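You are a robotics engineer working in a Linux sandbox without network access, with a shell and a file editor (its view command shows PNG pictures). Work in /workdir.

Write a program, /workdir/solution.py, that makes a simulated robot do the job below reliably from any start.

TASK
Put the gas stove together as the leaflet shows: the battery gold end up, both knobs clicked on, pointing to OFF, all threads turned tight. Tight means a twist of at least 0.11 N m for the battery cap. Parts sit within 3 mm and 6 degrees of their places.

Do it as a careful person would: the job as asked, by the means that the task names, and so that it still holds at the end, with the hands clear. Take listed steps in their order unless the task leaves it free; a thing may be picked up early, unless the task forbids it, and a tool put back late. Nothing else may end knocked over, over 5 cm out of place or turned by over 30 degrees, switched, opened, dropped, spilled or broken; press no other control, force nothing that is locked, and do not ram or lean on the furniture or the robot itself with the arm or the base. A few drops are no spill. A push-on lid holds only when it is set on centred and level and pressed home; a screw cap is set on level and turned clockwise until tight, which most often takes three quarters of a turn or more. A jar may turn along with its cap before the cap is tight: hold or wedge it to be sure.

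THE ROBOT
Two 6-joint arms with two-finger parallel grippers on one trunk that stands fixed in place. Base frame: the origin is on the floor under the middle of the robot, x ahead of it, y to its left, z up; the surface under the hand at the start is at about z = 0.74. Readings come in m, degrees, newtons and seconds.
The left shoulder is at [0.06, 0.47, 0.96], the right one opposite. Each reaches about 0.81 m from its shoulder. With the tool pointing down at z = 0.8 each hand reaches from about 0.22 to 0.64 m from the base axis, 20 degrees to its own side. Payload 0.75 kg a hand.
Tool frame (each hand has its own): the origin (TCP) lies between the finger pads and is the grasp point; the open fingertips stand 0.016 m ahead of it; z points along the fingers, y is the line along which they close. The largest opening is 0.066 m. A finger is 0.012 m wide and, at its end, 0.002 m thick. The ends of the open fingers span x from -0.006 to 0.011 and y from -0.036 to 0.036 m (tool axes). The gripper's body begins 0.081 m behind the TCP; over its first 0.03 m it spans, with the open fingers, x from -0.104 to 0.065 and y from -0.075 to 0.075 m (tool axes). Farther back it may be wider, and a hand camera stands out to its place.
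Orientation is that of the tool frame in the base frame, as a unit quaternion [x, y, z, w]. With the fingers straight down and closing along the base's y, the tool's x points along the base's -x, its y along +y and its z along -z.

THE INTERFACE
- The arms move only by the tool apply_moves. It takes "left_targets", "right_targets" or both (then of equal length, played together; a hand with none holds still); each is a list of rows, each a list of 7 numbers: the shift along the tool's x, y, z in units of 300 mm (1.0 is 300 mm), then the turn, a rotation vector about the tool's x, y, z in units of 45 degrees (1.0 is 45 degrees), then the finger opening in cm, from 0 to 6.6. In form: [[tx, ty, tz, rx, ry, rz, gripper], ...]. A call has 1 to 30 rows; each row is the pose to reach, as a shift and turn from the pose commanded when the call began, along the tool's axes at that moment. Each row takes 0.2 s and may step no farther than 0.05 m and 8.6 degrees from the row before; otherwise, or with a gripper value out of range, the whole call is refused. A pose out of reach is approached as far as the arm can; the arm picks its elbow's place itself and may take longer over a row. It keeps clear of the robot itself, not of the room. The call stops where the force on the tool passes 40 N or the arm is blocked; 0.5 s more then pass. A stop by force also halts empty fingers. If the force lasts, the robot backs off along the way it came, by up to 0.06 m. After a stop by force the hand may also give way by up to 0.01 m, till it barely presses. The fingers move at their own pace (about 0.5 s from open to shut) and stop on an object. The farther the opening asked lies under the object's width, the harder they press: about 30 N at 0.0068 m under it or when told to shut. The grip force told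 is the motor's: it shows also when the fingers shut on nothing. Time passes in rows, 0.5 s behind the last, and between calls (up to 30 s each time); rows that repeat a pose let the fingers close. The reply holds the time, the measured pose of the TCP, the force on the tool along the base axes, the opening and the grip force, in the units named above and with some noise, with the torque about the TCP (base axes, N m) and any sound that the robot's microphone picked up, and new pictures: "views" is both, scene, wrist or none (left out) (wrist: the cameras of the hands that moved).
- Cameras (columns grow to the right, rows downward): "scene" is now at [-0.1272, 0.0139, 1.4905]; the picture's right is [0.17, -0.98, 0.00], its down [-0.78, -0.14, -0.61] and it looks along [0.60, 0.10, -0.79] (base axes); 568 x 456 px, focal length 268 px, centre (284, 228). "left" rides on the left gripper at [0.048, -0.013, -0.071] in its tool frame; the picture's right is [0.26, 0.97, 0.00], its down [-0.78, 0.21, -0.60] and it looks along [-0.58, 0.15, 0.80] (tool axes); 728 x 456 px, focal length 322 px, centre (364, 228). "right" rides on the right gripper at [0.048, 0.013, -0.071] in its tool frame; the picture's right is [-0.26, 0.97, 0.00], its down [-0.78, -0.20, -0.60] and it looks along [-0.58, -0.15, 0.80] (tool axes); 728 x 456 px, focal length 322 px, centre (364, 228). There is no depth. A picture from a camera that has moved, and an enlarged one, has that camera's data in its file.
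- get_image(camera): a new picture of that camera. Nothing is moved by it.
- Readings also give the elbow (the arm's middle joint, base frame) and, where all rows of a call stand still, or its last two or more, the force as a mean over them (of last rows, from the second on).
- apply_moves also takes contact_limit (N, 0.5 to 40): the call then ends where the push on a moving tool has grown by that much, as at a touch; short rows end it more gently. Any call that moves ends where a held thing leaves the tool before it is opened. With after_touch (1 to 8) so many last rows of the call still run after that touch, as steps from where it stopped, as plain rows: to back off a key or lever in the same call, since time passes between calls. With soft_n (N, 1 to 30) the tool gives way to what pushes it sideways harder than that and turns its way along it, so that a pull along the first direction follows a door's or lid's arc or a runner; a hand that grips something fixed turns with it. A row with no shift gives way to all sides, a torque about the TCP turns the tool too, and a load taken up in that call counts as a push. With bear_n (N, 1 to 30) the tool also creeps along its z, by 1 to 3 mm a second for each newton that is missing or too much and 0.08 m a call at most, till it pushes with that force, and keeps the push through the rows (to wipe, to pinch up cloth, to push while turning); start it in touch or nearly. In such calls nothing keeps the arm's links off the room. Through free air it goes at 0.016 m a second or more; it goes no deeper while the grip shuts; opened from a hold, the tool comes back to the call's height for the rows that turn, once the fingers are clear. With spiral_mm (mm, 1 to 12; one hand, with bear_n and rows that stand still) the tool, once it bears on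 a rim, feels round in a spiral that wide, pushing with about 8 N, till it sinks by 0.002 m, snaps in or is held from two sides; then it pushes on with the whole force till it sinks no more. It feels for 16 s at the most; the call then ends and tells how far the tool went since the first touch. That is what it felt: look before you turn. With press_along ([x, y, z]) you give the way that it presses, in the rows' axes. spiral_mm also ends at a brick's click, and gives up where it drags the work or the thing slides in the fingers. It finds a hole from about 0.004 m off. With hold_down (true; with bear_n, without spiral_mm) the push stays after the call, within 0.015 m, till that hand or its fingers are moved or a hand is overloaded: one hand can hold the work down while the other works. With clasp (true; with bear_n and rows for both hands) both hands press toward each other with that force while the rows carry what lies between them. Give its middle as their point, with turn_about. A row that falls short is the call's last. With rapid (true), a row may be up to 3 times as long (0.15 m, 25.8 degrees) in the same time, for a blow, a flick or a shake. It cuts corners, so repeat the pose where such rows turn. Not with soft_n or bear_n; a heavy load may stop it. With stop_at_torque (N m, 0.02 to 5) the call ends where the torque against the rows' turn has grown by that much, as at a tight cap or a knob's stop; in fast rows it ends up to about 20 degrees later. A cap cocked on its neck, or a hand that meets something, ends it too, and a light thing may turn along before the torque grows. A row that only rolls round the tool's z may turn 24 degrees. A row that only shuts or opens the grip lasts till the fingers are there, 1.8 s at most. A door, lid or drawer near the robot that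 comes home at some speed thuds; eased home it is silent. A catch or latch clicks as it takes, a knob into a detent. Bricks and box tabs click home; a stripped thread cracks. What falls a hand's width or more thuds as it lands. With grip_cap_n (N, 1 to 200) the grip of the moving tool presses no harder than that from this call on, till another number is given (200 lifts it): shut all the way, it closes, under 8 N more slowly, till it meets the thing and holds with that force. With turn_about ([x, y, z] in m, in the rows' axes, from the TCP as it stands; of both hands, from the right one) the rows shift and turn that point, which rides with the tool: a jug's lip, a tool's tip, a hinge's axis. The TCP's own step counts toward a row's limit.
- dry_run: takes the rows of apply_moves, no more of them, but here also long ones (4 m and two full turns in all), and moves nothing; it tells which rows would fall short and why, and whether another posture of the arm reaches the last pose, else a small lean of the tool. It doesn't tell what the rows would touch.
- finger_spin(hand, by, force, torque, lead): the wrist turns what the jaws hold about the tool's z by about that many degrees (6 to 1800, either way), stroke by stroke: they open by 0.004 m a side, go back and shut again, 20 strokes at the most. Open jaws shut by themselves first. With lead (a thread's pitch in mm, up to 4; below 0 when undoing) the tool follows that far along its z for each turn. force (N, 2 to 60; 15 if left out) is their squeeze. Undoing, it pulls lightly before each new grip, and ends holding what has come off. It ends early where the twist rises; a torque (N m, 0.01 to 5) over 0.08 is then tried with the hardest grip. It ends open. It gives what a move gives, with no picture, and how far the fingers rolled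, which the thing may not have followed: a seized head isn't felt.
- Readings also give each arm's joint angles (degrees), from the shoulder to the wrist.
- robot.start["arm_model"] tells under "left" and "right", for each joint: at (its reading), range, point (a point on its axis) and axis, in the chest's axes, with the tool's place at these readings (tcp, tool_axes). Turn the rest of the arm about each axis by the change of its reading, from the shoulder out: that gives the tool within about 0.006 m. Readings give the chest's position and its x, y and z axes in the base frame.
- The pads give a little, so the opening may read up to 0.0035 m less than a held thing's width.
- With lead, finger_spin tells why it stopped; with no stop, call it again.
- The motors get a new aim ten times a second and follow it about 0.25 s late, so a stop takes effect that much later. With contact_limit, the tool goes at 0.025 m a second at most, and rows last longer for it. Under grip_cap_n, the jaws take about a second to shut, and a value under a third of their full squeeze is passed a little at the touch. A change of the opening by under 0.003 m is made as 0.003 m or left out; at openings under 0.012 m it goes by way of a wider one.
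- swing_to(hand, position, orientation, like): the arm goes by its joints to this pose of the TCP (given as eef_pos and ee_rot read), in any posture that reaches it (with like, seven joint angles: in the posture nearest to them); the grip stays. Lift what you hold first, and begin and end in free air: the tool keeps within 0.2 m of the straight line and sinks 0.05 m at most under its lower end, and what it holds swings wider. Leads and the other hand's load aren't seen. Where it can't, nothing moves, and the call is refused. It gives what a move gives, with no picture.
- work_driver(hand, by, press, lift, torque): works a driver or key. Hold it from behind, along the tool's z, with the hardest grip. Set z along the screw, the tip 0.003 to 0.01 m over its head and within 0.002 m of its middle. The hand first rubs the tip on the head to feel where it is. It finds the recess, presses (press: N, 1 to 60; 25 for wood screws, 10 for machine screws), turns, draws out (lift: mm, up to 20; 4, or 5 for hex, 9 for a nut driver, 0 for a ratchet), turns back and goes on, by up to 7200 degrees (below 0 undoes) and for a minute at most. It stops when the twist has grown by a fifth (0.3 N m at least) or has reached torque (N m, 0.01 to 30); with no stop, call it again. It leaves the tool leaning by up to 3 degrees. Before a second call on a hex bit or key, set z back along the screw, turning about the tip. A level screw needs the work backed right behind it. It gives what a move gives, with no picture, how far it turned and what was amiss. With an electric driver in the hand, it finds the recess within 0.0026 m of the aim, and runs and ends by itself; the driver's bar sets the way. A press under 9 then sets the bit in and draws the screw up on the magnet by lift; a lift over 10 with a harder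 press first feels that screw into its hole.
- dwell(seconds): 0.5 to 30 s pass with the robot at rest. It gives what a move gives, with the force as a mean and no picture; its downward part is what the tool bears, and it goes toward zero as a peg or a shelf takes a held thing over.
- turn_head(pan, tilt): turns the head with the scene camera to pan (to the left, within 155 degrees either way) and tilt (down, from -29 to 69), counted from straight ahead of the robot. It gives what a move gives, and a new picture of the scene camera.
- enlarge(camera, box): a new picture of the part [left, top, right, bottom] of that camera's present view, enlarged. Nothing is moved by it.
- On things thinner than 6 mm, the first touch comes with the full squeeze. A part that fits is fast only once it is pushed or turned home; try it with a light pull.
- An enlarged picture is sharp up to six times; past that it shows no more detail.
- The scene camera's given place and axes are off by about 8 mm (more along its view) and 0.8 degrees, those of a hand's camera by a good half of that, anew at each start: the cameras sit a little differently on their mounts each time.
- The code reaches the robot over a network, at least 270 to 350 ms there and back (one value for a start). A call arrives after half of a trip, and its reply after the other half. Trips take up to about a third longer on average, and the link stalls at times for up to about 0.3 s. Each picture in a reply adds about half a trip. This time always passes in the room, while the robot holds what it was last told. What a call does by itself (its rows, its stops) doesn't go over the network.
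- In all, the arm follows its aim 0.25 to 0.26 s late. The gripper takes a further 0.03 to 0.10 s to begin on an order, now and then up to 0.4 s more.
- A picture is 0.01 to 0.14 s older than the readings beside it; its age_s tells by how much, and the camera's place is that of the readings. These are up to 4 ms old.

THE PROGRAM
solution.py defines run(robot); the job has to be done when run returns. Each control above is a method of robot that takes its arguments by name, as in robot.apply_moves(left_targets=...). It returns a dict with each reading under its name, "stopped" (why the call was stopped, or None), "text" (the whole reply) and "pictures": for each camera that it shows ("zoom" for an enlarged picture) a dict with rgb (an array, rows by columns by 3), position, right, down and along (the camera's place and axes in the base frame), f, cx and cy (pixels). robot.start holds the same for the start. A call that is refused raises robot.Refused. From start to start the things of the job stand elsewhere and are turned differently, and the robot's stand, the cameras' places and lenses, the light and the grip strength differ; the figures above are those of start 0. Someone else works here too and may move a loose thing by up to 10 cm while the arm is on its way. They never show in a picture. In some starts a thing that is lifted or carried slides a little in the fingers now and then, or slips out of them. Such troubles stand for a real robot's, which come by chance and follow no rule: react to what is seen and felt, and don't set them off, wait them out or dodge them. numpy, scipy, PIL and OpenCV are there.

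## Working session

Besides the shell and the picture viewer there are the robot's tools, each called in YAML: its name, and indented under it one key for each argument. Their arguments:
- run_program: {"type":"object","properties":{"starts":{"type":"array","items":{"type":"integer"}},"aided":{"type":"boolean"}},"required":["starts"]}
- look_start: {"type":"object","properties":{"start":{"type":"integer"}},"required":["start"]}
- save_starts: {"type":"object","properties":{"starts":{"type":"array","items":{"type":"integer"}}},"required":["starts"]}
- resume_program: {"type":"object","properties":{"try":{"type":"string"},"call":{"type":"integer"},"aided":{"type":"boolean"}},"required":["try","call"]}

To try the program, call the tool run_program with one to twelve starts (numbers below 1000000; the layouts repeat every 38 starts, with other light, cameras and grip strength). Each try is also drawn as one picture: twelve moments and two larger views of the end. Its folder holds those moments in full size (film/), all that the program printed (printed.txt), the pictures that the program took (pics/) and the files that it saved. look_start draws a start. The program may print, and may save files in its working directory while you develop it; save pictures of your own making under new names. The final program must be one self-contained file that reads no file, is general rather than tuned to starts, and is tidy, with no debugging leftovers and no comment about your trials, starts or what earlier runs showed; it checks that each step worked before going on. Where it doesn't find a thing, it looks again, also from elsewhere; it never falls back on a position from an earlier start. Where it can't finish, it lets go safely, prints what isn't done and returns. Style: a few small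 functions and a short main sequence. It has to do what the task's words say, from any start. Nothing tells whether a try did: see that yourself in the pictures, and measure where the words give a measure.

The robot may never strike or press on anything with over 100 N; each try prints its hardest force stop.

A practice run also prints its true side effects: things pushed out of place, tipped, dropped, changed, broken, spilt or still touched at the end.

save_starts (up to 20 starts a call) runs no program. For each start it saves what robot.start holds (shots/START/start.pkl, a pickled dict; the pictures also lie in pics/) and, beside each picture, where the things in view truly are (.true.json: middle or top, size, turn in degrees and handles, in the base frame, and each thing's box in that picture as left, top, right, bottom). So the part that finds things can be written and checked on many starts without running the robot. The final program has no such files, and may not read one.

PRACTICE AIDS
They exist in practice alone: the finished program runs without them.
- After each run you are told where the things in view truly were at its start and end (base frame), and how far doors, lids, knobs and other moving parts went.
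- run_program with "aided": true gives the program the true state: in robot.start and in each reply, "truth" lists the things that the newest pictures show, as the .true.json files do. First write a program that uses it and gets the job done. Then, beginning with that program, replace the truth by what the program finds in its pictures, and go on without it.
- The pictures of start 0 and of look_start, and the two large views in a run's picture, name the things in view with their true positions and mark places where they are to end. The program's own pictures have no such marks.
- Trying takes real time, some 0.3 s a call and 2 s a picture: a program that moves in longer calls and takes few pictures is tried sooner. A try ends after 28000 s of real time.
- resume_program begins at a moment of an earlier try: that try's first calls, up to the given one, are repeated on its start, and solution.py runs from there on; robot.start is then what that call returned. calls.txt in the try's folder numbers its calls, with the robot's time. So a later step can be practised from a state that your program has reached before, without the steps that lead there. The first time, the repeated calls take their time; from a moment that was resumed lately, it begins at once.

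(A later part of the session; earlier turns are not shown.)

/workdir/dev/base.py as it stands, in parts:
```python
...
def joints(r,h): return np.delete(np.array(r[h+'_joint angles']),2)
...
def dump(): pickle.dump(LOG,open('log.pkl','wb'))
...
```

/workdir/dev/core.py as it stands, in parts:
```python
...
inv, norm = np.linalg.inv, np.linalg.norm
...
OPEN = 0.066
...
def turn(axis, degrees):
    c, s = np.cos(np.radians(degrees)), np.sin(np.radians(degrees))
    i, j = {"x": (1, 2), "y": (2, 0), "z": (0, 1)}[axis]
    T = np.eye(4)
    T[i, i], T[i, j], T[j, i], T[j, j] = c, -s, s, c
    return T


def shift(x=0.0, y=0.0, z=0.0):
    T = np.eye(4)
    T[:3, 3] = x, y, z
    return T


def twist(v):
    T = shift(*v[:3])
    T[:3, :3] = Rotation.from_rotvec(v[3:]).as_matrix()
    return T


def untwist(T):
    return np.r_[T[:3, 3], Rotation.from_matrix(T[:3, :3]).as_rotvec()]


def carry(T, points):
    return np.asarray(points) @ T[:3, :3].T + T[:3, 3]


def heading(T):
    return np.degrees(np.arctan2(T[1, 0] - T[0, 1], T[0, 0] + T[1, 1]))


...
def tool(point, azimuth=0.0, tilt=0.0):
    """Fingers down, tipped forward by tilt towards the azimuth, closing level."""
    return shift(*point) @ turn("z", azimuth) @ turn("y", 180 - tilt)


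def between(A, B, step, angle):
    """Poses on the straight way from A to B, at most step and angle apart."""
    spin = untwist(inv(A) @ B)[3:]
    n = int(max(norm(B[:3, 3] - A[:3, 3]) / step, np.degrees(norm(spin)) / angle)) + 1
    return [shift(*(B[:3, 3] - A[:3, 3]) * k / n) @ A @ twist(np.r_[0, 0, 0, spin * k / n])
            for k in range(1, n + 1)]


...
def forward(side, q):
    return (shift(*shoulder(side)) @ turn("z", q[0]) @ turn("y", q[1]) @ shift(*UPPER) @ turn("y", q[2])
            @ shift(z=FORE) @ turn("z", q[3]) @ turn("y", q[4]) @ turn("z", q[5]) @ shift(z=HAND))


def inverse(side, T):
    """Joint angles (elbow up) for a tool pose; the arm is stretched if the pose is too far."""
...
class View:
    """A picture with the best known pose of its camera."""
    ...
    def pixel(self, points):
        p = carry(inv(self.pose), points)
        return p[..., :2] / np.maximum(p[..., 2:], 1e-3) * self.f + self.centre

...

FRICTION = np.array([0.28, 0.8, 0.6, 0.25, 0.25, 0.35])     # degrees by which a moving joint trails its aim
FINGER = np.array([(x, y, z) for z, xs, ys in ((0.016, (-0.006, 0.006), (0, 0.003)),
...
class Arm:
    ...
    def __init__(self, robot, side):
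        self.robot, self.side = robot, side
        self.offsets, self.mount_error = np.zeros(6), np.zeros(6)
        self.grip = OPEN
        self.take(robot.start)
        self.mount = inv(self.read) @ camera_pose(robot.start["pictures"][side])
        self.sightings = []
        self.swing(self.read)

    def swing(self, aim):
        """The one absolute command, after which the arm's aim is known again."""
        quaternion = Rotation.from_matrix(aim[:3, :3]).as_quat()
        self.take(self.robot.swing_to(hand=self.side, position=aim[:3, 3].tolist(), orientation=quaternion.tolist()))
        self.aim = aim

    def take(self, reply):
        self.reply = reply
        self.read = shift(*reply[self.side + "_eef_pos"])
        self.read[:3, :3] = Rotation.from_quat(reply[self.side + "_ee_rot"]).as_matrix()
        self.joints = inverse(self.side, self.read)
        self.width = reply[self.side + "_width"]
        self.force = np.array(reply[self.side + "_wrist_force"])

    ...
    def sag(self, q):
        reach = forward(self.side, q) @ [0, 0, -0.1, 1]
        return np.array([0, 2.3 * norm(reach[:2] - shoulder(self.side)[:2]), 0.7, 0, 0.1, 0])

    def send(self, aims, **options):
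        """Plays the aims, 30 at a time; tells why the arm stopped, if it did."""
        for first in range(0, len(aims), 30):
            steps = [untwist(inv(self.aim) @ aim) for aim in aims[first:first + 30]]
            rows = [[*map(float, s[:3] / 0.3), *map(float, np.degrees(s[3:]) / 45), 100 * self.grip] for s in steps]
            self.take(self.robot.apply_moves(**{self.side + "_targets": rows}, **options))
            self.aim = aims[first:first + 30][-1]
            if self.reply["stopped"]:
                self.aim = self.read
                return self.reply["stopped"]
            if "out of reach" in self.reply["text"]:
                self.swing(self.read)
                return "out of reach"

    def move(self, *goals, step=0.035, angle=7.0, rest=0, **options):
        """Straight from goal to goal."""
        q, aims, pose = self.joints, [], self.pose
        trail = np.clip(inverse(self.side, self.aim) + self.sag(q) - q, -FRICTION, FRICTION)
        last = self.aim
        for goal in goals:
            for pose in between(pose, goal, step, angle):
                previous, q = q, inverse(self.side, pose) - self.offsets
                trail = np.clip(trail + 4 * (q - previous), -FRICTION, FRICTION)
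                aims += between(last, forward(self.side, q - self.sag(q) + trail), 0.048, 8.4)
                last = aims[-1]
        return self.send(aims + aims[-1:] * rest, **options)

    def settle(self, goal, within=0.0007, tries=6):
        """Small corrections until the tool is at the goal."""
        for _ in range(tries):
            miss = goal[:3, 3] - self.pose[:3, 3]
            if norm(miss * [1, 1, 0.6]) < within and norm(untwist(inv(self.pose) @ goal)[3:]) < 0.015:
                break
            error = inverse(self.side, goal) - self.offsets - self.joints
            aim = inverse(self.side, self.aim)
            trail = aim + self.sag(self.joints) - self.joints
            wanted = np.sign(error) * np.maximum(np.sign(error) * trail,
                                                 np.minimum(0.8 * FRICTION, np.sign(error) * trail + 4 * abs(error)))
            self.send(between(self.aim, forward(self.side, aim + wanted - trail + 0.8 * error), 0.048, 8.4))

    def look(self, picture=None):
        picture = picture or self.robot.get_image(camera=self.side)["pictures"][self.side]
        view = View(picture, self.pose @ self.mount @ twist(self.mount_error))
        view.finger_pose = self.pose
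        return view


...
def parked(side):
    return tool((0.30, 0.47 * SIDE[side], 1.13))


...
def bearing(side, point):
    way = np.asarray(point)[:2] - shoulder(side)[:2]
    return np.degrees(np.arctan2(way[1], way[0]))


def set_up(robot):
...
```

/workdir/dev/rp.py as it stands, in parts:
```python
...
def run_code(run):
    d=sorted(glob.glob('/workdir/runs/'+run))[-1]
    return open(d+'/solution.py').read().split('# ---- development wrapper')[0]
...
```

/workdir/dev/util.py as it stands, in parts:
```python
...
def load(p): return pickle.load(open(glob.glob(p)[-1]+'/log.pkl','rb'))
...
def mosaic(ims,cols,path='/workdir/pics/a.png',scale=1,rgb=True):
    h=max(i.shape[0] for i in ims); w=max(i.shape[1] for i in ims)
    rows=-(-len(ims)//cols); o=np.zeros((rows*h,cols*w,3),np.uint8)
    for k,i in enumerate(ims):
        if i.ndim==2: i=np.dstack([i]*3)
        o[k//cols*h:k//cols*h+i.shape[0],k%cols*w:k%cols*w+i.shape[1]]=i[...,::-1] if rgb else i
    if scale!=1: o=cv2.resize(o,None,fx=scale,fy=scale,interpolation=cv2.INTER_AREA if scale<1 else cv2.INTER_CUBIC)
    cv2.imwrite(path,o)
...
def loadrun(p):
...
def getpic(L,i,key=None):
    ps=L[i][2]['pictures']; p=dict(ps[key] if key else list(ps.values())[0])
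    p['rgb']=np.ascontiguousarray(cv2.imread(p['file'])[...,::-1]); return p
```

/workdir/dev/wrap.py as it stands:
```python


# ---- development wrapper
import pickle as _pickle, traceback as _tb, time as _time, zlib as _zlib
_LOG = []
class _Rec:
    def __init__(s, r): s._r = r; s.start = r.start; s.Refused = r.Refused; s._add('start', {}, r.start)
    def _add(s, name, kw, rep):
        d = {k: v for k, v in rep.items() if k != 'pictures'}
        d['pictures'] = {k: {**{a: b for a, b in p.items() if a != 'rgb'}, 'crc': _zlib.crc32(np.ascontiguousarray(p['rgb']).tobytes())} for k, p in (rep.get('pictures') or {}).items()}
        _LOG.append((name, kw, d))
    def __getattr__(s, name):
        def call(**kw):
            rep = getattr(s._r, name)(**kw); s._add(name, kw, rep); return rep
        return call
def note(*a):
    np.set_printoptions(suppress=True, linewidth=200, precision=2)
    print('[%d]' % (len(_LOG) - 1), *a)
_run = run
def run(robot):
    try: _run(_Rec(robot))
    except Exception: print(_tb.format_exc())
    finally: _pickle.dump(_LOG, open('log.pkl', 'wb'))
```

View /workdir/pics/a.png

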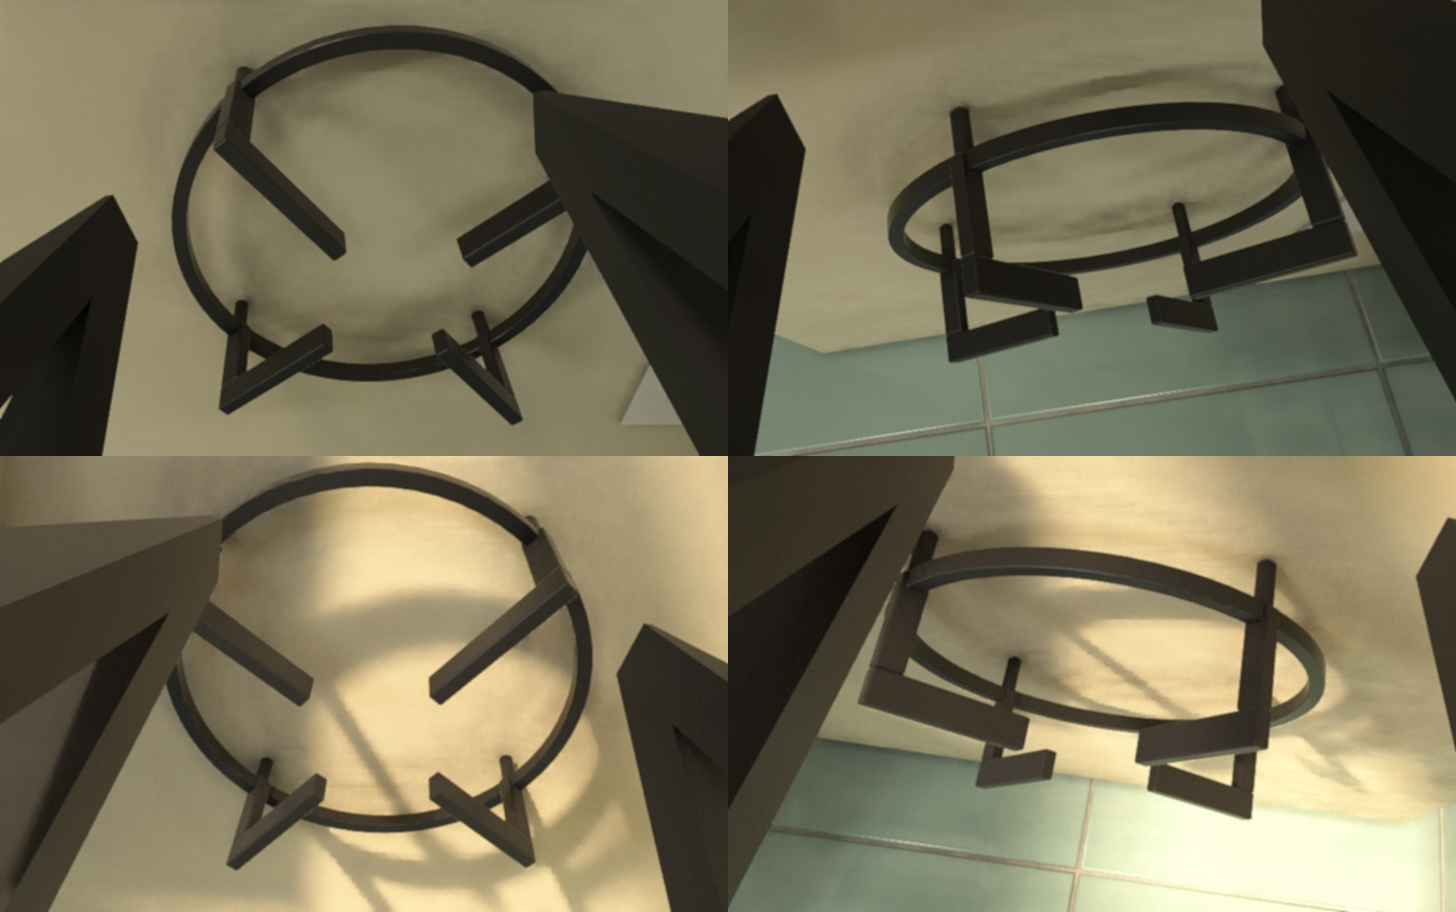

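View /workdir/pics/b.png

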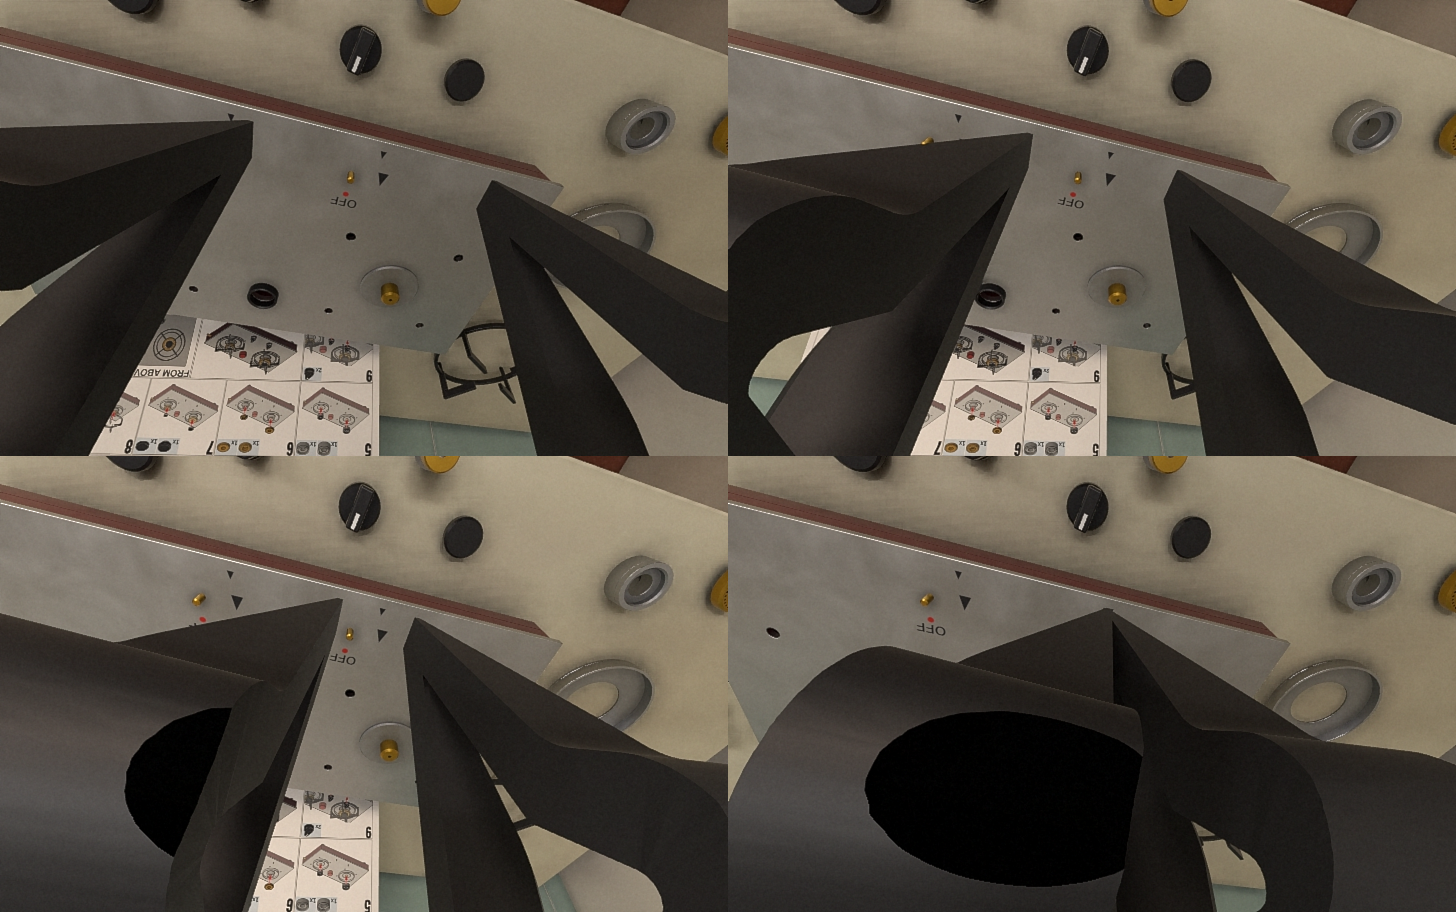

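```bash
cd /workdir && cat > /tmp/t.py <<'E'
exec(open('/workdir/dev/util.py').read())
for s in range(38):
    th=json.load(open(f'shots/{s}/pics/000_scene.true.json'))['things']
    g=lambda n:[t for t in th if t['name']==n]
    st=g('gas stove')[0]; lf=g('stove leaflet')
    c=np.array(st['centre'])
    f=lambda n:' '.join('(%d,%d)'%tuple(np.array(t['centre'][:2])*1e3) for t in g(n))
    print(s,(c[:2]*1e3+[0,11]).astype(int),'lf',[( ((np.array(l['centre'])-c)[:2]*1e3-[0,11]).astype(int).tolist(),(np.array(l['size'])*1e3).astype(int).tolist(),l['yaw']) for l in lf],'kn',f('stove knob'),'sup',f('pan support'),'b',f('igniter battery'),f('battery cap'))
print(th[0]); 
for n in ['stove knob','igniter battery','battery cap','pan support']: print(g(n)[0])
E
python /tmp/t.py
```

```text
0 [465 100] lf [] kn (291,193) (256,79) sup (663,-337) (735,396) b (264,379) (253,-47)
1 [515  50] lf [] kn (319,35) (419,345) sup (745,-414) (740,430) b (305,154) (277,-49)
2 [515 -50] lf [] kn (294,-57) (308,17) sup (771,-415) (651,428) b (303,72) (336,-159)
3 [465 100] lf [([269, -17], [420, 193, 265], -87.0)] kn (282,138) (243,217) sup (648,-332) (667,503) b (287,346) (281,-16)
4 [515  50] lf [] kn (301,1) (328,98) sup (656,-378) (710,410) b (276,144) (290,-188)
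5 [465 100] lf [([287, -107], [420, 193, 265], -98.0)] kn (262,73) (286,136) sup (630,-363) (755,437) b (262,482) (245,-54)
6 [565   0] lf [] kn (371,10) (325,-83) sup (723,-428) (771,444) b (389,154) (378,-217)
7 [465  50] lf [] kn (261,-9) (282,138) sup (612,-391) (684,478) b (230,72) (278,-65)
8 [465  50] lf [] kn (218,23) (286,34) sup (668,-391) (765,390) b (258,178) (497,-340)
9 [565   0] lf [] kn (369,-38) (376,29) sup (725,-444) (731,390) b (389,94) (364,-142)
10 [465   0] lf [] kn (265,-23) (240,42) sup (639,-422) (618,401) b (240,99) (292,-92)
11 [465  50] lf [([314, 15], [420, 193, 265], -77.0)] kn (262,-14) (266,72) sup (669,-385) (718,531) b (353,355) (256,-94)
12 [515   0] lf [] kn (295,-38) (335,29) sup (659,-421) (747,409) b (317,105) (323,-105)
13 [515   0] lf [] kn (311,-48) (336,28) sup (724,-415) (782,310) b (333,117) (293,-121)
14 [515 -50] lf [] kn (321,234) (289,-25) sup (680,-500) (794,324) b (312,290) (315,-134)
15 [565  50] lf [] kn (386,48) (358,157) sup (742,-336) (705,509) b (329,44) (363,-37)
16 [515   0] lf [] kn (292,-95) (508,343) sup (685,-432) (639,368) b (274,70) (309,157)
17 [565   0] lf [] kn (366,103) (358,182) sup (753,-421) (781,401) b (395,238) (373,-90)
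18 [465   0] lf [] kn (262,-61) (253,152) sup (724,-360) (663,424) b (248,380) (265,-147)
19 [465  50] lf [([268, -45], [420, 193, 265], -90.0)] kn (268,102) (272,-87) sup (696,-362) (646,509) b (248,352) (279,-17)
20 [465 150] lf [] kn (260,86) (282,170) sup (693,-237) (782,490) b (262,239) (253,16)
21 [465 100] lf [] kn (257,212) (270,37) sup (736,-296) (736,494) b (246,484) (257,-33)
22 [515  50] lf [] kn (332,-17) (303,130) sup (618,-389) (777,522) b (266,295) (306,-91)
23 [515 -50] lf [] kn (295,-109) (427,295) sup (759,-453) (683,394) b (548,358) (322,-23)
24 [465  50] lf [] kn (261,13) (262,103) sup (688,-379) (666,519) b (296,243) (261,-59)
25 [515 -50] lf [] kn (333,-385) (305,5) sup (719,-478) (659,428) b (301,62) (312,-107)
26 [465 100] lf [] kn (256,44) (269,296) sup (703,-329) (647,506) b (294,234) (276,-31)
27 [515   0] lf [] kn (346,-54) (318,66) sup (716,-469) (796,388) b (277,-107) (337,-145)
28 [515   0] lf [] kn (340,-53) (317,20) sup (715,-463) (687,387) b (322,82) (300,-171)
29 [515 100] lf [] kn (342,51) (331,131) sup (753,-344) (665,475) b (313,262) (308,-25)
30 [515 -50] lf [([289, -102], [420, 193, 265], -86.0)] kn (325,-121) (339,52) sup (675,-555) (707,383) b (346,128) (331,-14)
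31 [465 100] lf [] kn (290,59) (250,165) sup (725,-352) (659,567) b (265,231) (266,-4)
32 [515 -50] lf [] kn (329,-104) (273,-37) sup (649,-486) (770,372) b (282,32) (330,-239)
33 [465 100] lf [] kn (265,75) (276,195) sup (714,-312) (691,484) b (248,501) (230,4)
34 [465   0] lf [] kn (241,-51) (247,150) sup (603,-389) (610,505) b (251,-129) (268,30)
35 [515 -50] lf [] kn (319,-113) (329,179) sup (732,-530) (760,381) b (312,356) (306,-200)
36 [515 -50] lf [] kn (323,73) (340,-30) sup (696,-511) (684,356) b (346,179) (315,-195)
37 [515 100] lf [] kn (305,52) (317,193) sup (695,-315) (651,535) b (263,227) (330,-57)
{'name': 'drip ring', 'centre': [0.478, -0.272, 0.748], 'size': [0.132, 0.132, 0.016], 'yaw': -91.0, 'tilt': 0, 'foot_top_z': [0.74, 0.756], 'box': [330, 226, 363, 253]}
{'name': 'stove knob', 'centre': [0.305, 0.052, 0.754], 'size': [0.036, 0.034, 0.028], 'yaw': -51.0, 'tilt': 0, 'foot_top_z': [0.74, 0.768], 'box': [261, 270, 271, 282]}
{'name': 'igniter battery', 'centre': [0.263, 0.227, 0.765], 'size': [0.026, 0.026, 0.05], 'yaw': -15.0, 'tilt': 0, 'foot_top_z': [0.74, 0.79], 'box': [210, 279, 220, 292]}
{'name': 'battery cap', 'centre': [0.33, -0.057, 0.752], 'size': [0.041, 0.041, 0.024], 'yaw': 3.0, 'tilt': 0, 'foot_top_z': [0.74, 0.764], 'box': [290, 264, 301, 276]}
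{'name': 'pan support', 'centre': [0.695, -0.315, 0.772], 'size': [0.169, 0.169, 0.064], 'yaw': 99.0, 'tilt': 0, 'foot_top_z': [0.74, 0.804], 'box': [329, 189, 367, 215]}
```

```bash
cd /workdir && python - <<'E'
s=open('dev/core.py').read()
a=s.index('    def send(self, aims'); b=s.index('    def look(self')
new='''    def send(self, aims, **options):
        """Plays the aims, 30 at a time; tells why the arm stopped, if it did."""
        for first in range(0, len(aims), 30):
            steps = [untwist(inv(self.aim) @ aim) for aim in aims[first:first + 30]]
            rows = [[*map(float, s[:3] / 0.3), *map(float, np.degrees(s[3:]) / 45), 100 * self.grip] for s in steps]
            self.take(self.robot.apply_moves(**{self.side + "_targets": rows}, **options))
            self.aim = aims[first:first + 30][-1]
            if self.reply["stopped"]:
                self.aim = self.read
                return self.reply["stopped"]
            if "out of reach" in self.reply["text"]:
                self.swing(self.read)
                return "out of reach"

    def move(self, *goals, step=0.035, angle=7.0, rest=0, touch=False, keen=4.0, **options):
        """Straight from goal to goal; with touch, the arm is expected to end against something."""
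        q, trail, pose, aims = self.joints, self.trail, self.pose, [self.aim]
        for goal in goals:
            for pose in between(pose, goal, step, angle):
                previous, q = q, inverse(self.side, pose) - self.offsets
                trail = np.clip(trail + keen * (q - previous), -FRICTION, FRICTION)
                aims += between(aims[-1], forward(self.side, q - self.sag(q) - self.droop + trail), 0.048, 8.4)
        before = self.joints
        stopped = self.send(aims[1:] + aims[-1:] * rest, **options)
        moved = self.joints - before
        self.trail = np.where((len(aims) == 2) & (abs(moved) > 0.12), np.sign(moved) * FRICTION, trail)
        if not stopped and not touch:
            self.droop = self.joints - inverse(self.side, self.aim) - self.sag(self.joints) + self.trail
        return stopped

    def nudge(self, goal, lean_weight=0.03, damping=0.3):
        """The pose next to the present one that mends the miss with the least turning of the joints."""
        q, weights = self.joints + self.offsets, np.array([1, 1, 0.5] + [lean_weight] * 3)

        def miss(dq):
            T = forward(self.side, q + dq)
            return weights * np.r_[T[:3, 3] - goal[:3, 3], untwist(inv(goal) @ T)[3:]] * 1000

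        J = np.array([miss(0.01 * step) - miss(0 * step) for step in np.eye(6)]).T / 0.01
        return forward(self.side, q - np.linalg.solve(J.T @ J + np.diag((damping * FRICTION / 0.25) ** 2), J.T @ miss(0 * q)))

'''
s=s[:a]+new+s[b:]
s=s.replace("self.offsets, self.mount_error = np.zeros(6), np.zeros(6)","self.offsets, self.mount_error, self.trail, self.droop = np.zeros((4, 6))")
s=s.replace("FRICTION = np.array([0.28, 0.8, 0.6, 0.25, 0.25, 0.35])","FRICTION = np.array([0.24, 0.7, 0.45, 0.22, 0.22, 0.3])")
open('dev/core.py','w').write(s)
E
cat > dev/e5.py <<'E'

def truth(robot,name):
    return [t for t in robot.start['truth'] if t['name']==name]
def zoom_at(robot,arm,P,r):
    view=View(robot.start['pictures'][arm.side],arm.pose@arm.mount@twist(arm.mount_error))
    u,v=view.pixel(P); w=min(max(r*view.f/norm(P-view.pose[:3,3])*1.3,38),200)
    u=np.clip(u,1.6*w,728-1.6*w); v=np.clip(v,w,456-w)
    return robot.enlarge(camera=arm.side,box=[float(x) for x in (u-1.6*w,v-w,u+1.6*w,v+w)])
def run(robot):
    arms,stove,view=set_up(robot)
    note('stove',stove[:3,3]*1e3,heading(stove),truth(robot,'gas stove')[0]['centre'])
    for a in arms.values(): note(a.side,len(a.sightings),a.offsets,a.mount_error[:3]*1e3,np.degrees(a.mount_error[3:]))
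    a=arms['left']; D=[]
    # keep-out probing
    def dry(T):
        s=untwist(inv(a.aim)@T)
        return robot.dry_run(left_targets=[[*map(float,s[:3]/.3),*map(float,np.degrees(s[3:])/45),6.6]])
    a.move(tool((.3,.1,.95),-55,0))
    r=dry(tool((.2,.1,.76),-55,0)); note(list(r.keys()),r['text'])
    r=dry(tool((.3,.1,.76),-55,0)); note(r['text'])
    K=[]
    for y in (0.0,.25,.48):
      for az,tilt in ((-55,0),(0,0),(90,0),(180,0),(0,25),(-60,25),(-60,45),(-90,45)):
        lo,hi=.12,.40
        for k in range(6):
            x=(lo+hi)/2; t=dry(tool((x,y,.765),az,tilt))['text']
            if 'body' in t or 'robot' in t: lo=x
            else: hi=x
        K.append((y,az,tilt,round(hi,3),dry(tool((hi,y,.765),az,tilt))['text'][:0]))
    note(K)
    rng=np.random.default_rng(0)
    for variant in range(3):
      for k in range(8):
        P=carry(stove,(rng.uniform(-.1,.05),rng.uniform(.05,.15),.07)); T=tool(P,bearing('left',P)+rng.uniform(-30,30),rng.uniform(5,20))
        a.move(shift(*rng.uniform(-.04,.04,2),.05)@T); a.move(shift(z=.02)@T,T,step=.01)
        E=[(a.pose[:3,3]-P)*1e3]
        for j in range(4):
            a.move([T,a.nudge(T),a.nudge(T,.03,1.0)][variant],keen=[4,4,6][variant]); E.append((a.pose[:3,3]-P)*1e3)
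        for j in range(1,5):
            G=shift(z=-.004*j)@T
            a.move([G,a.nudge(G),a.nudge(G,.03,1.0)][variant],keen=[4,4,6][variant]); E.append((a.pose[:3,3]-G[:3,3])*1e3)
        D.append((variant,np.array(E),np.degrees(untwist(inv(G)@a.pose)[3:])))
    _pickle.dump(D,open('dyn.pkl','wb'))
    # stiffness
    P=carry(stove,(-.09,.16,.03)); T=tool(P,bearing('left',P),0); a.grip=0
    a.move(shift(z=.05)@T,T,step=.01)
    for j in range(1,16):
        a.move(shift(z=-.003*j)@T,touch=True,rest=2); note('press',j*3,(a.pose[:3,3]-P)*1e3,a.force)
    a.grip=OPEN; a.move(shift(z=.1)@T)
    for P in (carry(stove,(-.099,.06,.006)),):
        az=bearing('left',P)
        for da,tilt,back,up in [(0,-10,0.0,.05),(0,30,.04,.035),(50,30,.04,.035),(-50,30,.04,.035)]:
            a.move(tool(P+turn('z',az+da)[:3,:3]@[-back,0,up],az+da,tilt),rest=1); zoom_at(robot,a,P,.012); note('stem')
    a.move(shift(z=.1)@a.pose,parked('left'))
    for t in robot.start['truth']:
        if t['name'] not in('stove knob','igniter battery','battery cap'): continue
        P=np.array(t['centre']); a=arms['left' if P[1]>0 else 'right']; az=bearing(a.side,P); r=.025
        for tilt,back,up in [(-10,0.0,.08),(25,.03+r,.06),(35,.05,.045)]:
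            p=P+turn('z',az)[:3,:3]@[-back,0,up]
            a.move(shift(z=.95-a.pose[2,3])@a.pose,tool((*p[:2],.95),az,tilt),tool(p,az,tilt),rest=1)
            zoom_at(robot,a,P,r)
            note('part',t['name'],P*1e3,t['yaw'])
        a.move(shift(z=.95-a.pose[2,3])@a.pose,parked(a.side))
E
cat dev/core.py dev/e5.py dev/wrap.py > solution.py
```

```text
(no output)
```

run_program:
  starts: [29]
  aided: true

```text
start 29: the program ran to its end; ended at 544 s after 505 calls; force stops 3, the hardest at 46 N; side effects: none; picture: runs/008_start29/film.png
truly, at the start (base frame, m): drip ring middle [0.55, -0.264, 0.748], turned 84.0 degrees; large burner base middle [0.301, -0.204, 0.752], turned -91.0 degrees; large flame ring middle [0.333, -0.325, 0.749], turned 31.0 degrees; large burner cap middle [0.329, -0.097, 0.748], turned 48.0 degrees; pan support middle [0.753, -0.344, 0.772], turned 109.0 degrees; drip ring middle [0.445, 0.481, 0.748], turned 88.0 degrees; small burner base middle [0.303, 0.492, 0.752], turned -143.0 degrees; small flame ring middle [0.371, 0.635, 0.749], turned 24.0 degrees; small burner cap middle [0.279, 0.192, 0.748], turned 82.0 degrees; pan support middle [0.665, 0.475, 0.772], turned 98.0 degrees; igniter battery middle [0.313, 0.262, 0.765], turned 175.0 degrees; stove knob middle [0.342, 0.051, 0.754], turned 3.0 degrees; stove knob middle [0.331, 0.131, 0.754], turned -145.0 degrees; battery cap middle [0.308, -0.025, 0.752], turned 74.0 degrees; gas stove middle [0.515, 0.089, 0.785], turned -90.0 degrees
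truly, at the end (base frame, m): drip ring middle [0.55, -0.264, 0.748], turned 84.0 degrees; large burner base middle [0.301, -0.204, 0.752], turned -91.0 degrees; large flame ring middle [0.333, -0.325, 0.749], turned 31.0 degrees; large burner cap middle [0.329, -0.097, 0.748], turned 48.0 degrees; pan support middle [0.753, -0.344, 0.772], turned 109.0 degrees; drip ring middle [0.445, 0.481, 0.748], turned 88.0 degrees; small burner base middle [0.303, 0.492, 0.752], turned -143.0 degrees; small flame ring middle [0.371, 0.635, 0.749], turned 24.0 degrees; small burner cap middle [0.279, 0.192, 0.748], turned 82.0 degrees; pan support middle [0.665, 0.475, 0.772], turned 98.0 degrees; igniter battery middle [0.313, 0.262, 0.765], turned 175.0 degrees; stove knob middle [0.342, 0.051, 0.754], turned 3.0 degrees; stove knob middle [0.331, 0.131, 0.754], turned -145.0 degrees; battery cap middle [0.308, -0.025, 0.752], turned 74.0 degrees
, 0.785]
[40] left 7 [-0.44  0.12 -0.34  0.26 -0.48 -0.24] [-4.14  4.22  4.35] [ 0.07 -0.35 -0.19]
[40] right 6 [-0.33 -0.31  0.27  0.28  0.45 -4.38] [-2.89 -0.97 12.77] [ 0.03 -0.23 -0.19]
[42] ['stopped', 'text', 'left hand would fall short', 'truth', 'pictures'] left hand would fall short: row 1 (row 1: the arm would meet the robot's body; short by 0.062 m and 0.0 degrees; no clear posture reaches the last pose from here)
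[43] every row is in reach
[211] [(0.0, -55, 0, 0.242, ''), (0.0, 0, 0, 0.208, ''), (0.0, 90, 0, 0.238, ''), (0.0, 180, 0, 0.212, ''), (0.0, 0, 25, 0.273, ''), (0.0, -60, 25, 0.269, ''), (0.0, -60, 45, 0.247, ''), (0.0, -90, 45, 0.256, ''), (0.25, -55, 0, 0.242, ''), (0.25, 0, 0, 0.229, ''), (0.25, 90, 0, 0.238, ''), (0.25, 180, 0, 0.212, ''), (0.25, 0, 25, 0.273, ''), (0.25, -60, 25, 0.247, ''), (0.25, -60, 45, 0.194, ''), (0.25, -90, 45, 0.256, ''), (0.48, -55, 0, 0.242, ''), (0.48, 0, 0, 0.234, ''), (0.48, 90, 0, 0.247, ''), (0.48, 180, 0, 0.282, ''), (0.48, 0, 25, 0.247, ''), (0.48, -60, 25, 0.269, ''), (0.48, -60, 45, 0.286, ''), (0.48, -90, 45, 0.256, '')]
[453] press 3 [-0.2  1.  -3.5] [0.5 1.  1.5]
[454] press 6 [-0.    0.89 -6.5 ] [0.4 0.3 1.4]
[455] press 9 [ 0.1   0.58 -9.51] [0.9 0.  2.5]
[456] press 12 [ -0.89   1.39 -13.84] [-2.2  1.1  0.3]
[457] press 15 [  0.3    0.67 -14.42] [2.  0.6 8.8]
[458] press 18 [  0.41   0.77 -14.42] [-1.1  1.5 13.2]
[459] press 21 [  0.41   0.77 -14.52] [-2.9  2.3 18. ]
[460] press 24 [  0.4    0.86 -14.51] [-4.   3.6 22.5]
[461] press 27 [  0.51   0.86 -14.51] [-6.   4.8 26.5]
[462] press 30 [  0.61   0.96 -14.5 ] [-7.8  4.9 32.1]
[463] press 33 [  0.71   0.96 -14.6 ] [-10.5   7.2  37. ]
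[464] press 36 [ -0.02  -1.65 -14.29] [ 1.3 -2.8  2.2]
[465] press 39 [  1.39  -0.85 -14.48] [-16.2   7.3  32.8]
[466] press 42 [  1.29  -1.25 -14.18] [ 1.  -1.2  2.7]
[467] press 45 [  2.48  -1.46 -14.17] [ 0.7 -1.3  1.1]
[470] stem
[472] stem
[474] stem
[476] stem
[479] part igniter battery [313. 262. 765.] 175.0
[481] part igniter battery [313. 262. 765.] 175.0
[483] part igniter battery [313. 262. 765.] 175.0
[486] part stove knob [342.  51. 754.] 3.0
[488] part stove knob [342.  51. 754.] 3.0
[490] part stove knob [342.  51. 754.] 3.0
[493] part stove knob [331. 131. 754.] -145.0
[495] part stove knob [331. 131. 754.] -145.0
[497] part stove knob [331. 131. 754.] -145.0
[500] part battery cap [308. -25. 752.] 74.0
[502] part battery cap [308. -25. 752.] 74.0
[504] part battery cap [308. -25. 752.] 74.0
```

```bash
cd /workdir; head -3 runs/008*/printed.txt; cat > /tmp/t.py <<'E'
exec(open('/workdir/dev/util.py').read())
D=pickle.load(open('runs/008_start29/dyn.pkl','rb'))
for v in range(3):
    E=np.array([d[1] for d in D if d[0]==v]); 
    print(v,'xy rms',np.sqrt((E[:,:,:2]**2).sum(2).mean(0)),'\n  max',np.linalg.norm(E[:,:,:2],axis=2).max(0),'\n  z',np.sqrt((E[:,:,2]**2).mean(0)),'rot',np.abs([d[2] for d in D if d[0]==v]).max(0))
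L=loadrun('008*')
mosaic([getpic(L,i)['rgb'] for i in (470,472,474,476,479,481,483,486,488,490,493,495,497,500,502,504)],4,scale=.62)
print([ (i,L[i][2]['text'][:300]) for i in (464,)])
E
python /tmp/t.py
```

```text
[40] stove [516.14  97.16 810.62] -0.127160889588202 [0.515, 0.089, 0.785]
[40] left 7 [-0.44  0.12 -0.34  0.26 -0.48 -0.24] [-4.14  4.22  4.35] [ 0.07 -0.35 -0.19]
[40] right 6 [-0.33 -0.31  0.27  0.28  0.45 -4.38] [-2.89 -0.97 12.77] [ 0.03 -0.23 -0.19]
0 xy rms [1.84 1.61 1.71 2.15 1.61 1.09 1.11 1.47 0.99] 
  max [2.85 2.83 2.69 3.46 3.92 1.53 1.79 2.61 1.89] 
  z [1.1  2.04 1.43 2.43 1.29 1.82 1.62 0.92 1.56] rot [0.34 0.19 0.33]
1 xy rms [2.49 1.52 1.78 1.6  1.45 1.35 1.14 1.21 1.27] 
  max [3.99 2.61 2.64 2.69 2.7  2.07 2.02 2.72 2.36] 
  z [1.26 1.72 1.15 0.95 1.34 1.11 0.68 0.77 0.67] rot [0.42 0.41 0.46]
2 xy rms [2.45 1.77 1.82 1.67 1.47 1.35 1.8  1.53 1.49] 
  max [3.88 2.92 4.24 2.84 2.55 2.02 3.04 3.2  2.43] 
  z [1.16 1.86 1.76 1.67 1.69 2.77 2.29 1.58 2.12] rot [0.6  0.58 0.22]
[(464, 't: 450.3\nleft_eef_pos: [0.4246, 0.2597, 0.8258]\nleft_ee_rot: [0.255, 0.967, -0.002, 0.001]\nleft_wrist_force: [1.3, -2.8, 2.2]\nleft_wrist_torque: [-0.07, 0.12, 0.08]\nleft_width: 0.0\nleft_grip_force: 0.0\nleft_joint angles: [29.9, 25.1, 0.0, 102.0, 0.3, 52.8, 0.0]\nleft_elbow: [0.217, 0.3799, 1.2061]\nri')]
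```

View /workdir/pics/a.png

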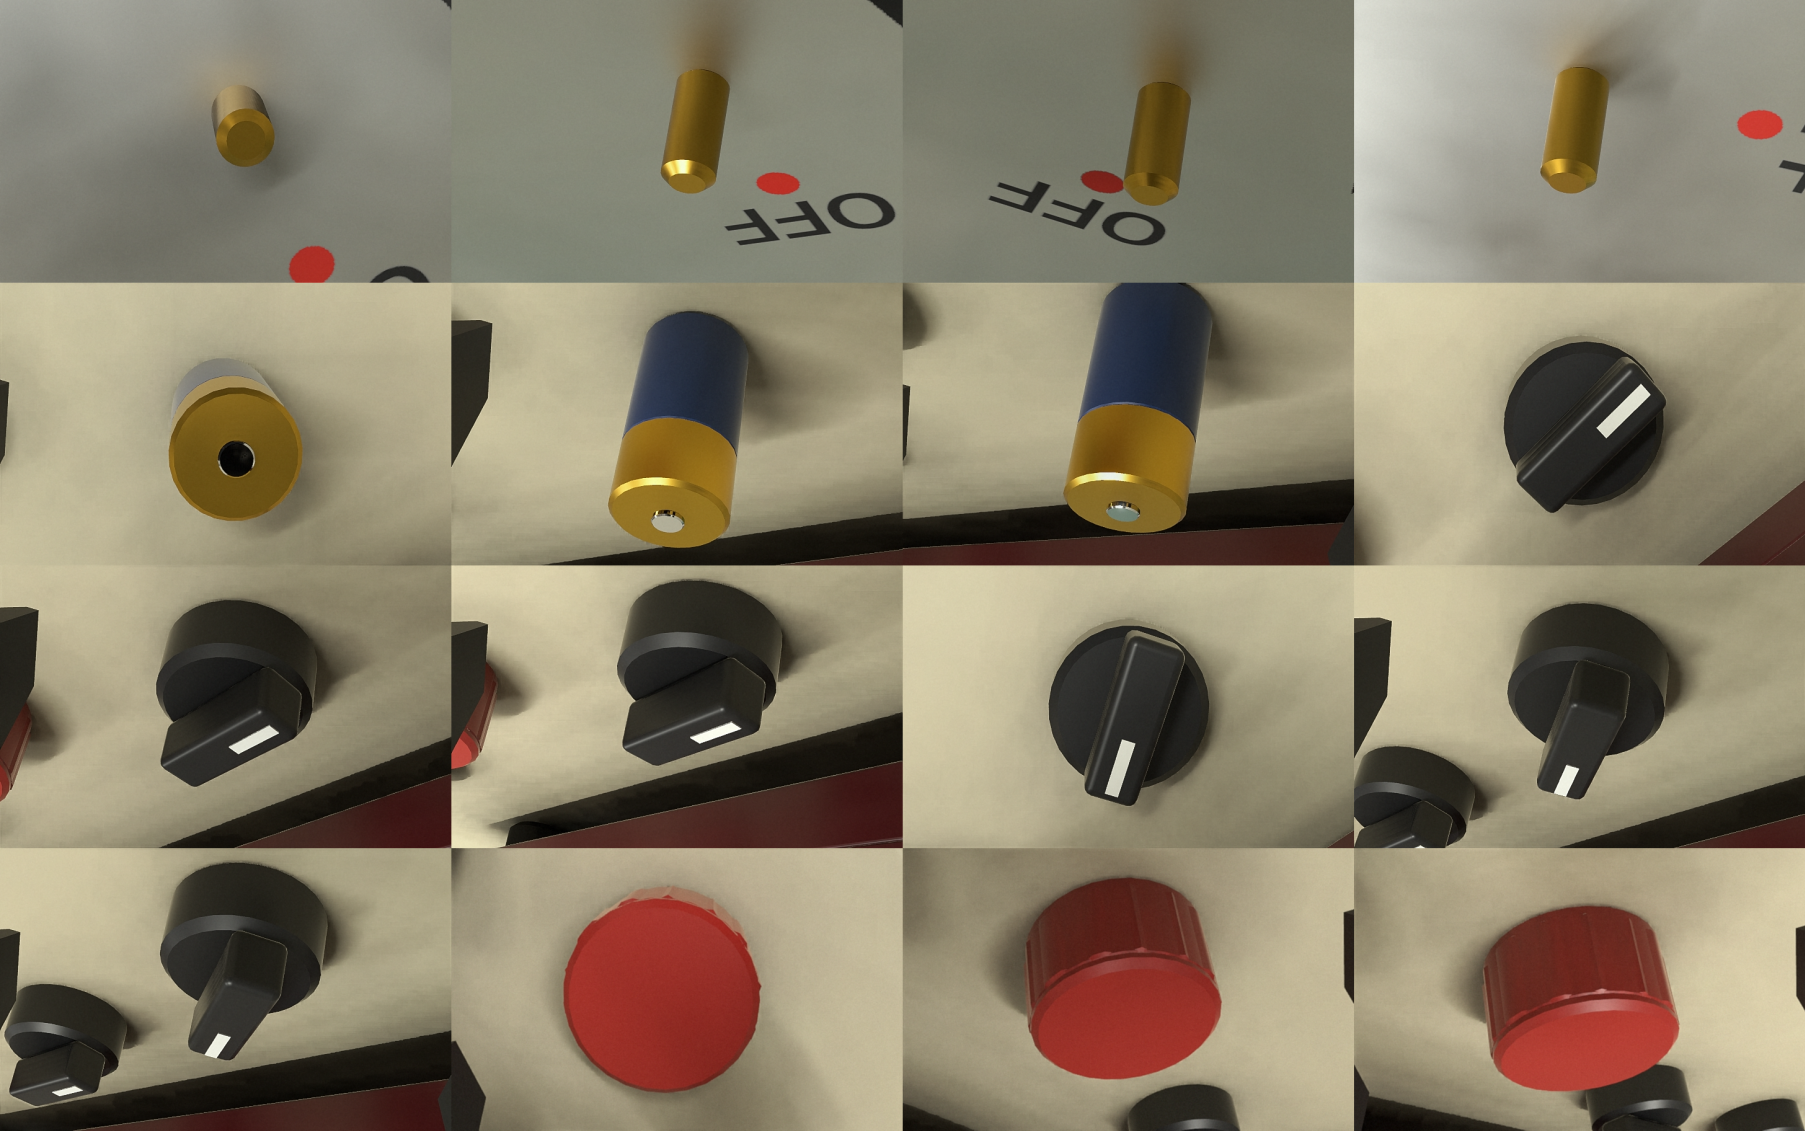

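```bash
cd /workdir && cat > /tmp/t.py <<'E'
exec(open('/workdir/dev/rp.py').read()); exec(run_code('008*'))
L=loadrun('008*')
aim=None; out=[]
for i,(n,kw,r) in enumerate(L):
    if n=='swing_to' and kw['hand']=='left':
        aim=shift(*kw['position']); aim[:3,:3]=Rotation.from_quat(kw['orientation']).as_matrix()
    if n=='apply_moves' and 'left_targets' in kw:
        row=np.array(kw['left_targets'][-1]); aim=aim@twist(np.r_[row[:3]*.3,np.radians(row[3:6]*45)])
        R=shift(*r['left_eef_pos']); R[:3,:3]=Rotation.from_quat(r['left_ee_rot']).as_matrix()
        out.append((i,len(kw['left_targets']),inverse('left',aim),inverse('left',R),aim[:3,3],R[:3,3],r['t'] if 't' in r else 0))
pickle.dump(out,open('/tmp/o.pkl','wb'))
for a,b in zip(out,out[1:]):
    if 212<b[0]<245: print(b[0],b[1],'daim',np.round(b[2]-a[2],2),'dq',np.round(b[3]-a[3],2),'lag',np.round(b[3]-b[2],2),round(b[6]-a[6],2))
E
python /tmp/t.py
```

```text
213 9 daim [ -5.1    0.1   10.33   0.53 -10.46  -3.75] dq [ -4.9    0.06   9.7    0.39 -10.32  -3.54] lag [ 0.13  0.71 -0.14  0.06  0.31 -0.35] 2.6
214 1 daim [ 0.76  0.02 -1.17 -0.37  0.74 -0.8 ] dq [ 0.34  0.04 -0.16 -0.25  0.47 -0.01] lag [-0.29  0.73  0.87  0.18  0.04  0.44] 1.1
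215 1 daim [-0.31 -0.11 -0.11  0.58 -0.6  -0.19] dq [ 0.04 -0.01 -0.26  0.51 -0.42 -0.62] lag [ 0.05  0.82  0.72  0.12  0.22 -0.  ] 1.0
216 1 daim [-0.33 -0.06  0.76 -0.82  0.7   1.04] dq [-0.25 -0.08  0.38 -0.74  0.03  0.55] lag [ 0.13  0.81  0.34  0.19 -0.45 -0.49] 1.0
217 1 daim [ 0.63  0.2  -1.13  0.81  0.23 -0.55] dq [ 0.29  0.26 -0.99  0.35  0.99  0.34] lag [-0.21  0.88  0.47 -0.26  0.31  0.4 ] 1.2
218 1 daim [-0.62  0.04  2.02  0.01 -1.79 -1.02] dq [-0.07 -0.07  1.98  0.13 -2.39 -1.03] lag [ 0.34  0.76  0.43 -0.14 -0.28  0.39] 1.0
219 1 daim [-0.07  0.36 -1.41 -0.58  0.88  1.24] dq [-0.08  0.11 -0.94 -0.25  1.29  0.35] lag [ 0.32  0.51  0.9   0.2   0.13 -0.49] 1.0
220 1 daim [ 0.08  0.51  1.66  0.48 -1.88  0.31] dq [ 0.01  0.51  0.76  0.08 -1.59  0.67] lag [ 0.26  0.5  -0.   -0.21  0.42 -0.14] 1.1
221 1 daim [ 0.01  0.27  0.32  0.02 -0.43 -0.93] dq [-0.03  0.3   0.35  0.12 -0.43 -0.3 ] lag [ 0.22  0.54  0.03 -0.11  0.42  0.49] 1.0
222 6 daim [  0.1  -11.87   7.25   4.78 -11.15 -35.87] dq [  0.24 -10.4    7.31   4.51 -11.4  -35.85] lag [ 0.36  2.01  0.09 -0.38  0.17  0.5 ] 2.0
223 9 daim [  3.    -2.88  17.34  -0.66 -12.94   2.78] dq [  2.39  -4.55  17.4   -0.33 -12.81   2.51] lag [-0.25  0.34  0.14 -0.04  0.3   0.23] 2.7
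224 1 daim [ 0.13  0.17 -0.3  -0.5  -0.13  0.49] dq [ 0.01  0.4  -0.05 -0.03  0.14  0.  ] lag [-0.37  0.57  0.39  0.43  0.56 -0.26] 1.0
225 1 daim [ 0.12 -1.13 -0.03 -0.17 -0.71  0.13] dq [ 0.1  -0.01  0.02 -0.28 -0.81 -0.19] lag [-0.4   1.69  0.44  0.32  0.45 -0.58] 1.0
226 1 daim [ 0.02 -0.71 -0.16  0.55  0.99  0.89] dq [ 0.19 -0.63  0.    0.1   0.33  1.23] lag [-0.23  1.77  0.61 -0.13 -0.2  -0.24] 1.1
227 1 daim [-0.64  1.81 -0.18  0.01  0.21 -1.54] dq [-0.28  0.33 -0.06  0.38  0.38 -1.27] lag [ 0.13  0.3   0.72  0.24 -0.03  0.04] 1.0
228 1 daim [ 0.58  0.43  0.83 -0.8  -1.23  0.9 ] dq [ 0.11  0.46  0.3  -0.79 -0.92  0.46] lag [-0.34  0.33  0.19  0.25  0.27 -0.41] 1.0
229 1 daim [ 0.03  0.33  0.26  0.89 -0.48 -0.78] dq [ 0.05  0.36  0.33  0.86 -0.63 -0.61] lag [-0.32  0.36  0.25  0.22  0.12 -0.24] 1.0
230 1 daim [-0.2   0.33  0.19 -0.83 -0.47  1.  ] dq [-0.01  0.48  0.08 -1.1  -0.17  1.02] lag [-0.12  0.51  0.14 -0.05  0.42 -0.22] 1.1
231 1 daim [-0.17  0.22  0.35  1.17 -0.91 -1.24] dq [ 0.01  0.23  0.1   1.23 -0.8  -0.64] lag [ 0.05  0.52 -0.1   0.02  0.52  0.38] 1.0
232 4 daim [ -2.81  28.05 -67.05  -0.77  49.96  -8.46] dq [ -2.71  27.77 -65.17  -0.62  49.1   -8.39] lag [ 0.16  0.24  1.78  0.17 -0.33  0.44] 1.7
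233 7 daim [ -1.81  -7.75  25.26   1.05 -16.98  -2.51] dq [ -1.8   -7.51  23.76   0.86 -16.58  -2.75] lag [ 0.16  0.47  0.27 -0.03  0.06  0.2 ] 2.3
234 1 daim [-0.   -1.42  0.6  -0.69  0.22  0.84] dq [ 0.03 -0.13  0.63 -0.46  0.18  0.35] lag [ 0.19  1.76  0.29  0.19  0.03 -0.28] 1.0
235 1 daim [-0.03 -0.15 -0.11  0.66 -0.58 -0.56] dq [-0.01  0.    0.19  0.47 -0.37 -0.12] lag [0.22 1.91 0.6  0.01 0.24 0.16] 1.0
236 1 daim [-0.03 -0.16 -1.07 -0.7   0.67  0.03] dq [-0.   -0.03 -0.68 -0.53  0.47 -0.1 ] lag [0.24 2.04 1.   0.17 0.05 0.03] 1.1
237 1 daim [-0.03 -0.13  1.36  0.72 -0.68  0.51] dq [ 0.01 -0.19  0.86  0.28 -0.79  0.51] lag [ 0.28  1.98  0.49 -0.26 -0.06  0.03] 1.1
238 1 daim [-0.03  1.21  0.04  0.   -0.07 -1.03] dq [-0.08 -0.08  0.15  0.26  0.04 -0.61] lag [ 0.23  0.68  0.6  -0.01  0.05  0.46] 1.0
239 1 daim [ 0.24  0.94  0.32 -0.69 -0.72  0.75] dq [-0.04  0.7   0.06 -0.51 -0.48  0.05] lag [-0.05  0.44  0.33  0.17  0.29 -0.24] 1.1
240 1 daim [ 0.38  0.01  0.67  0.71 -0.84  0.08] dq [ 0.27  0.25  0.19  0.4  -0.52  0.05] lag [-0.16  0.68 -0.14 -0.14  0.61 -0.27] 1.1
241 1 daim [-0.66 -0.18  0.86 -0.57 -0.92  0.01] dq [-0.22  0.09  1.39 -0.46 -1.56  0.08] lag [ 0.28  0.95  0.4  -0.03 -0.03 -0.2 ] 1.1
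242 7 daim [  3.09 -22.71  24.53  -5.52  -0.88  47.81] dq [  2.62 -21.94  24.55  -5.34  -1.27  47.57] lag [-0.19  1.72  0.42  0.15 -0.42 -0.44] 2.2
243 7 daim [-2.59  3.95  6.35 -0.21 -9.22 -1.3 ] dq [-2.23  2.75  5.87 -0.04 -8.74 -1.56] lag [ 0.17  0.52 -0.06  0.31  0.06 -0.69] 2.3
244 1 daim [ 0.6  -1.07  0.48 -0.17 -0.04  0.25] dq [ 0.11 -0.05  0.75 -0.33 -0.1   0.86] lag [-0.32  1.54  0.21  0.15 -0.01 -0.09] 1.1
```

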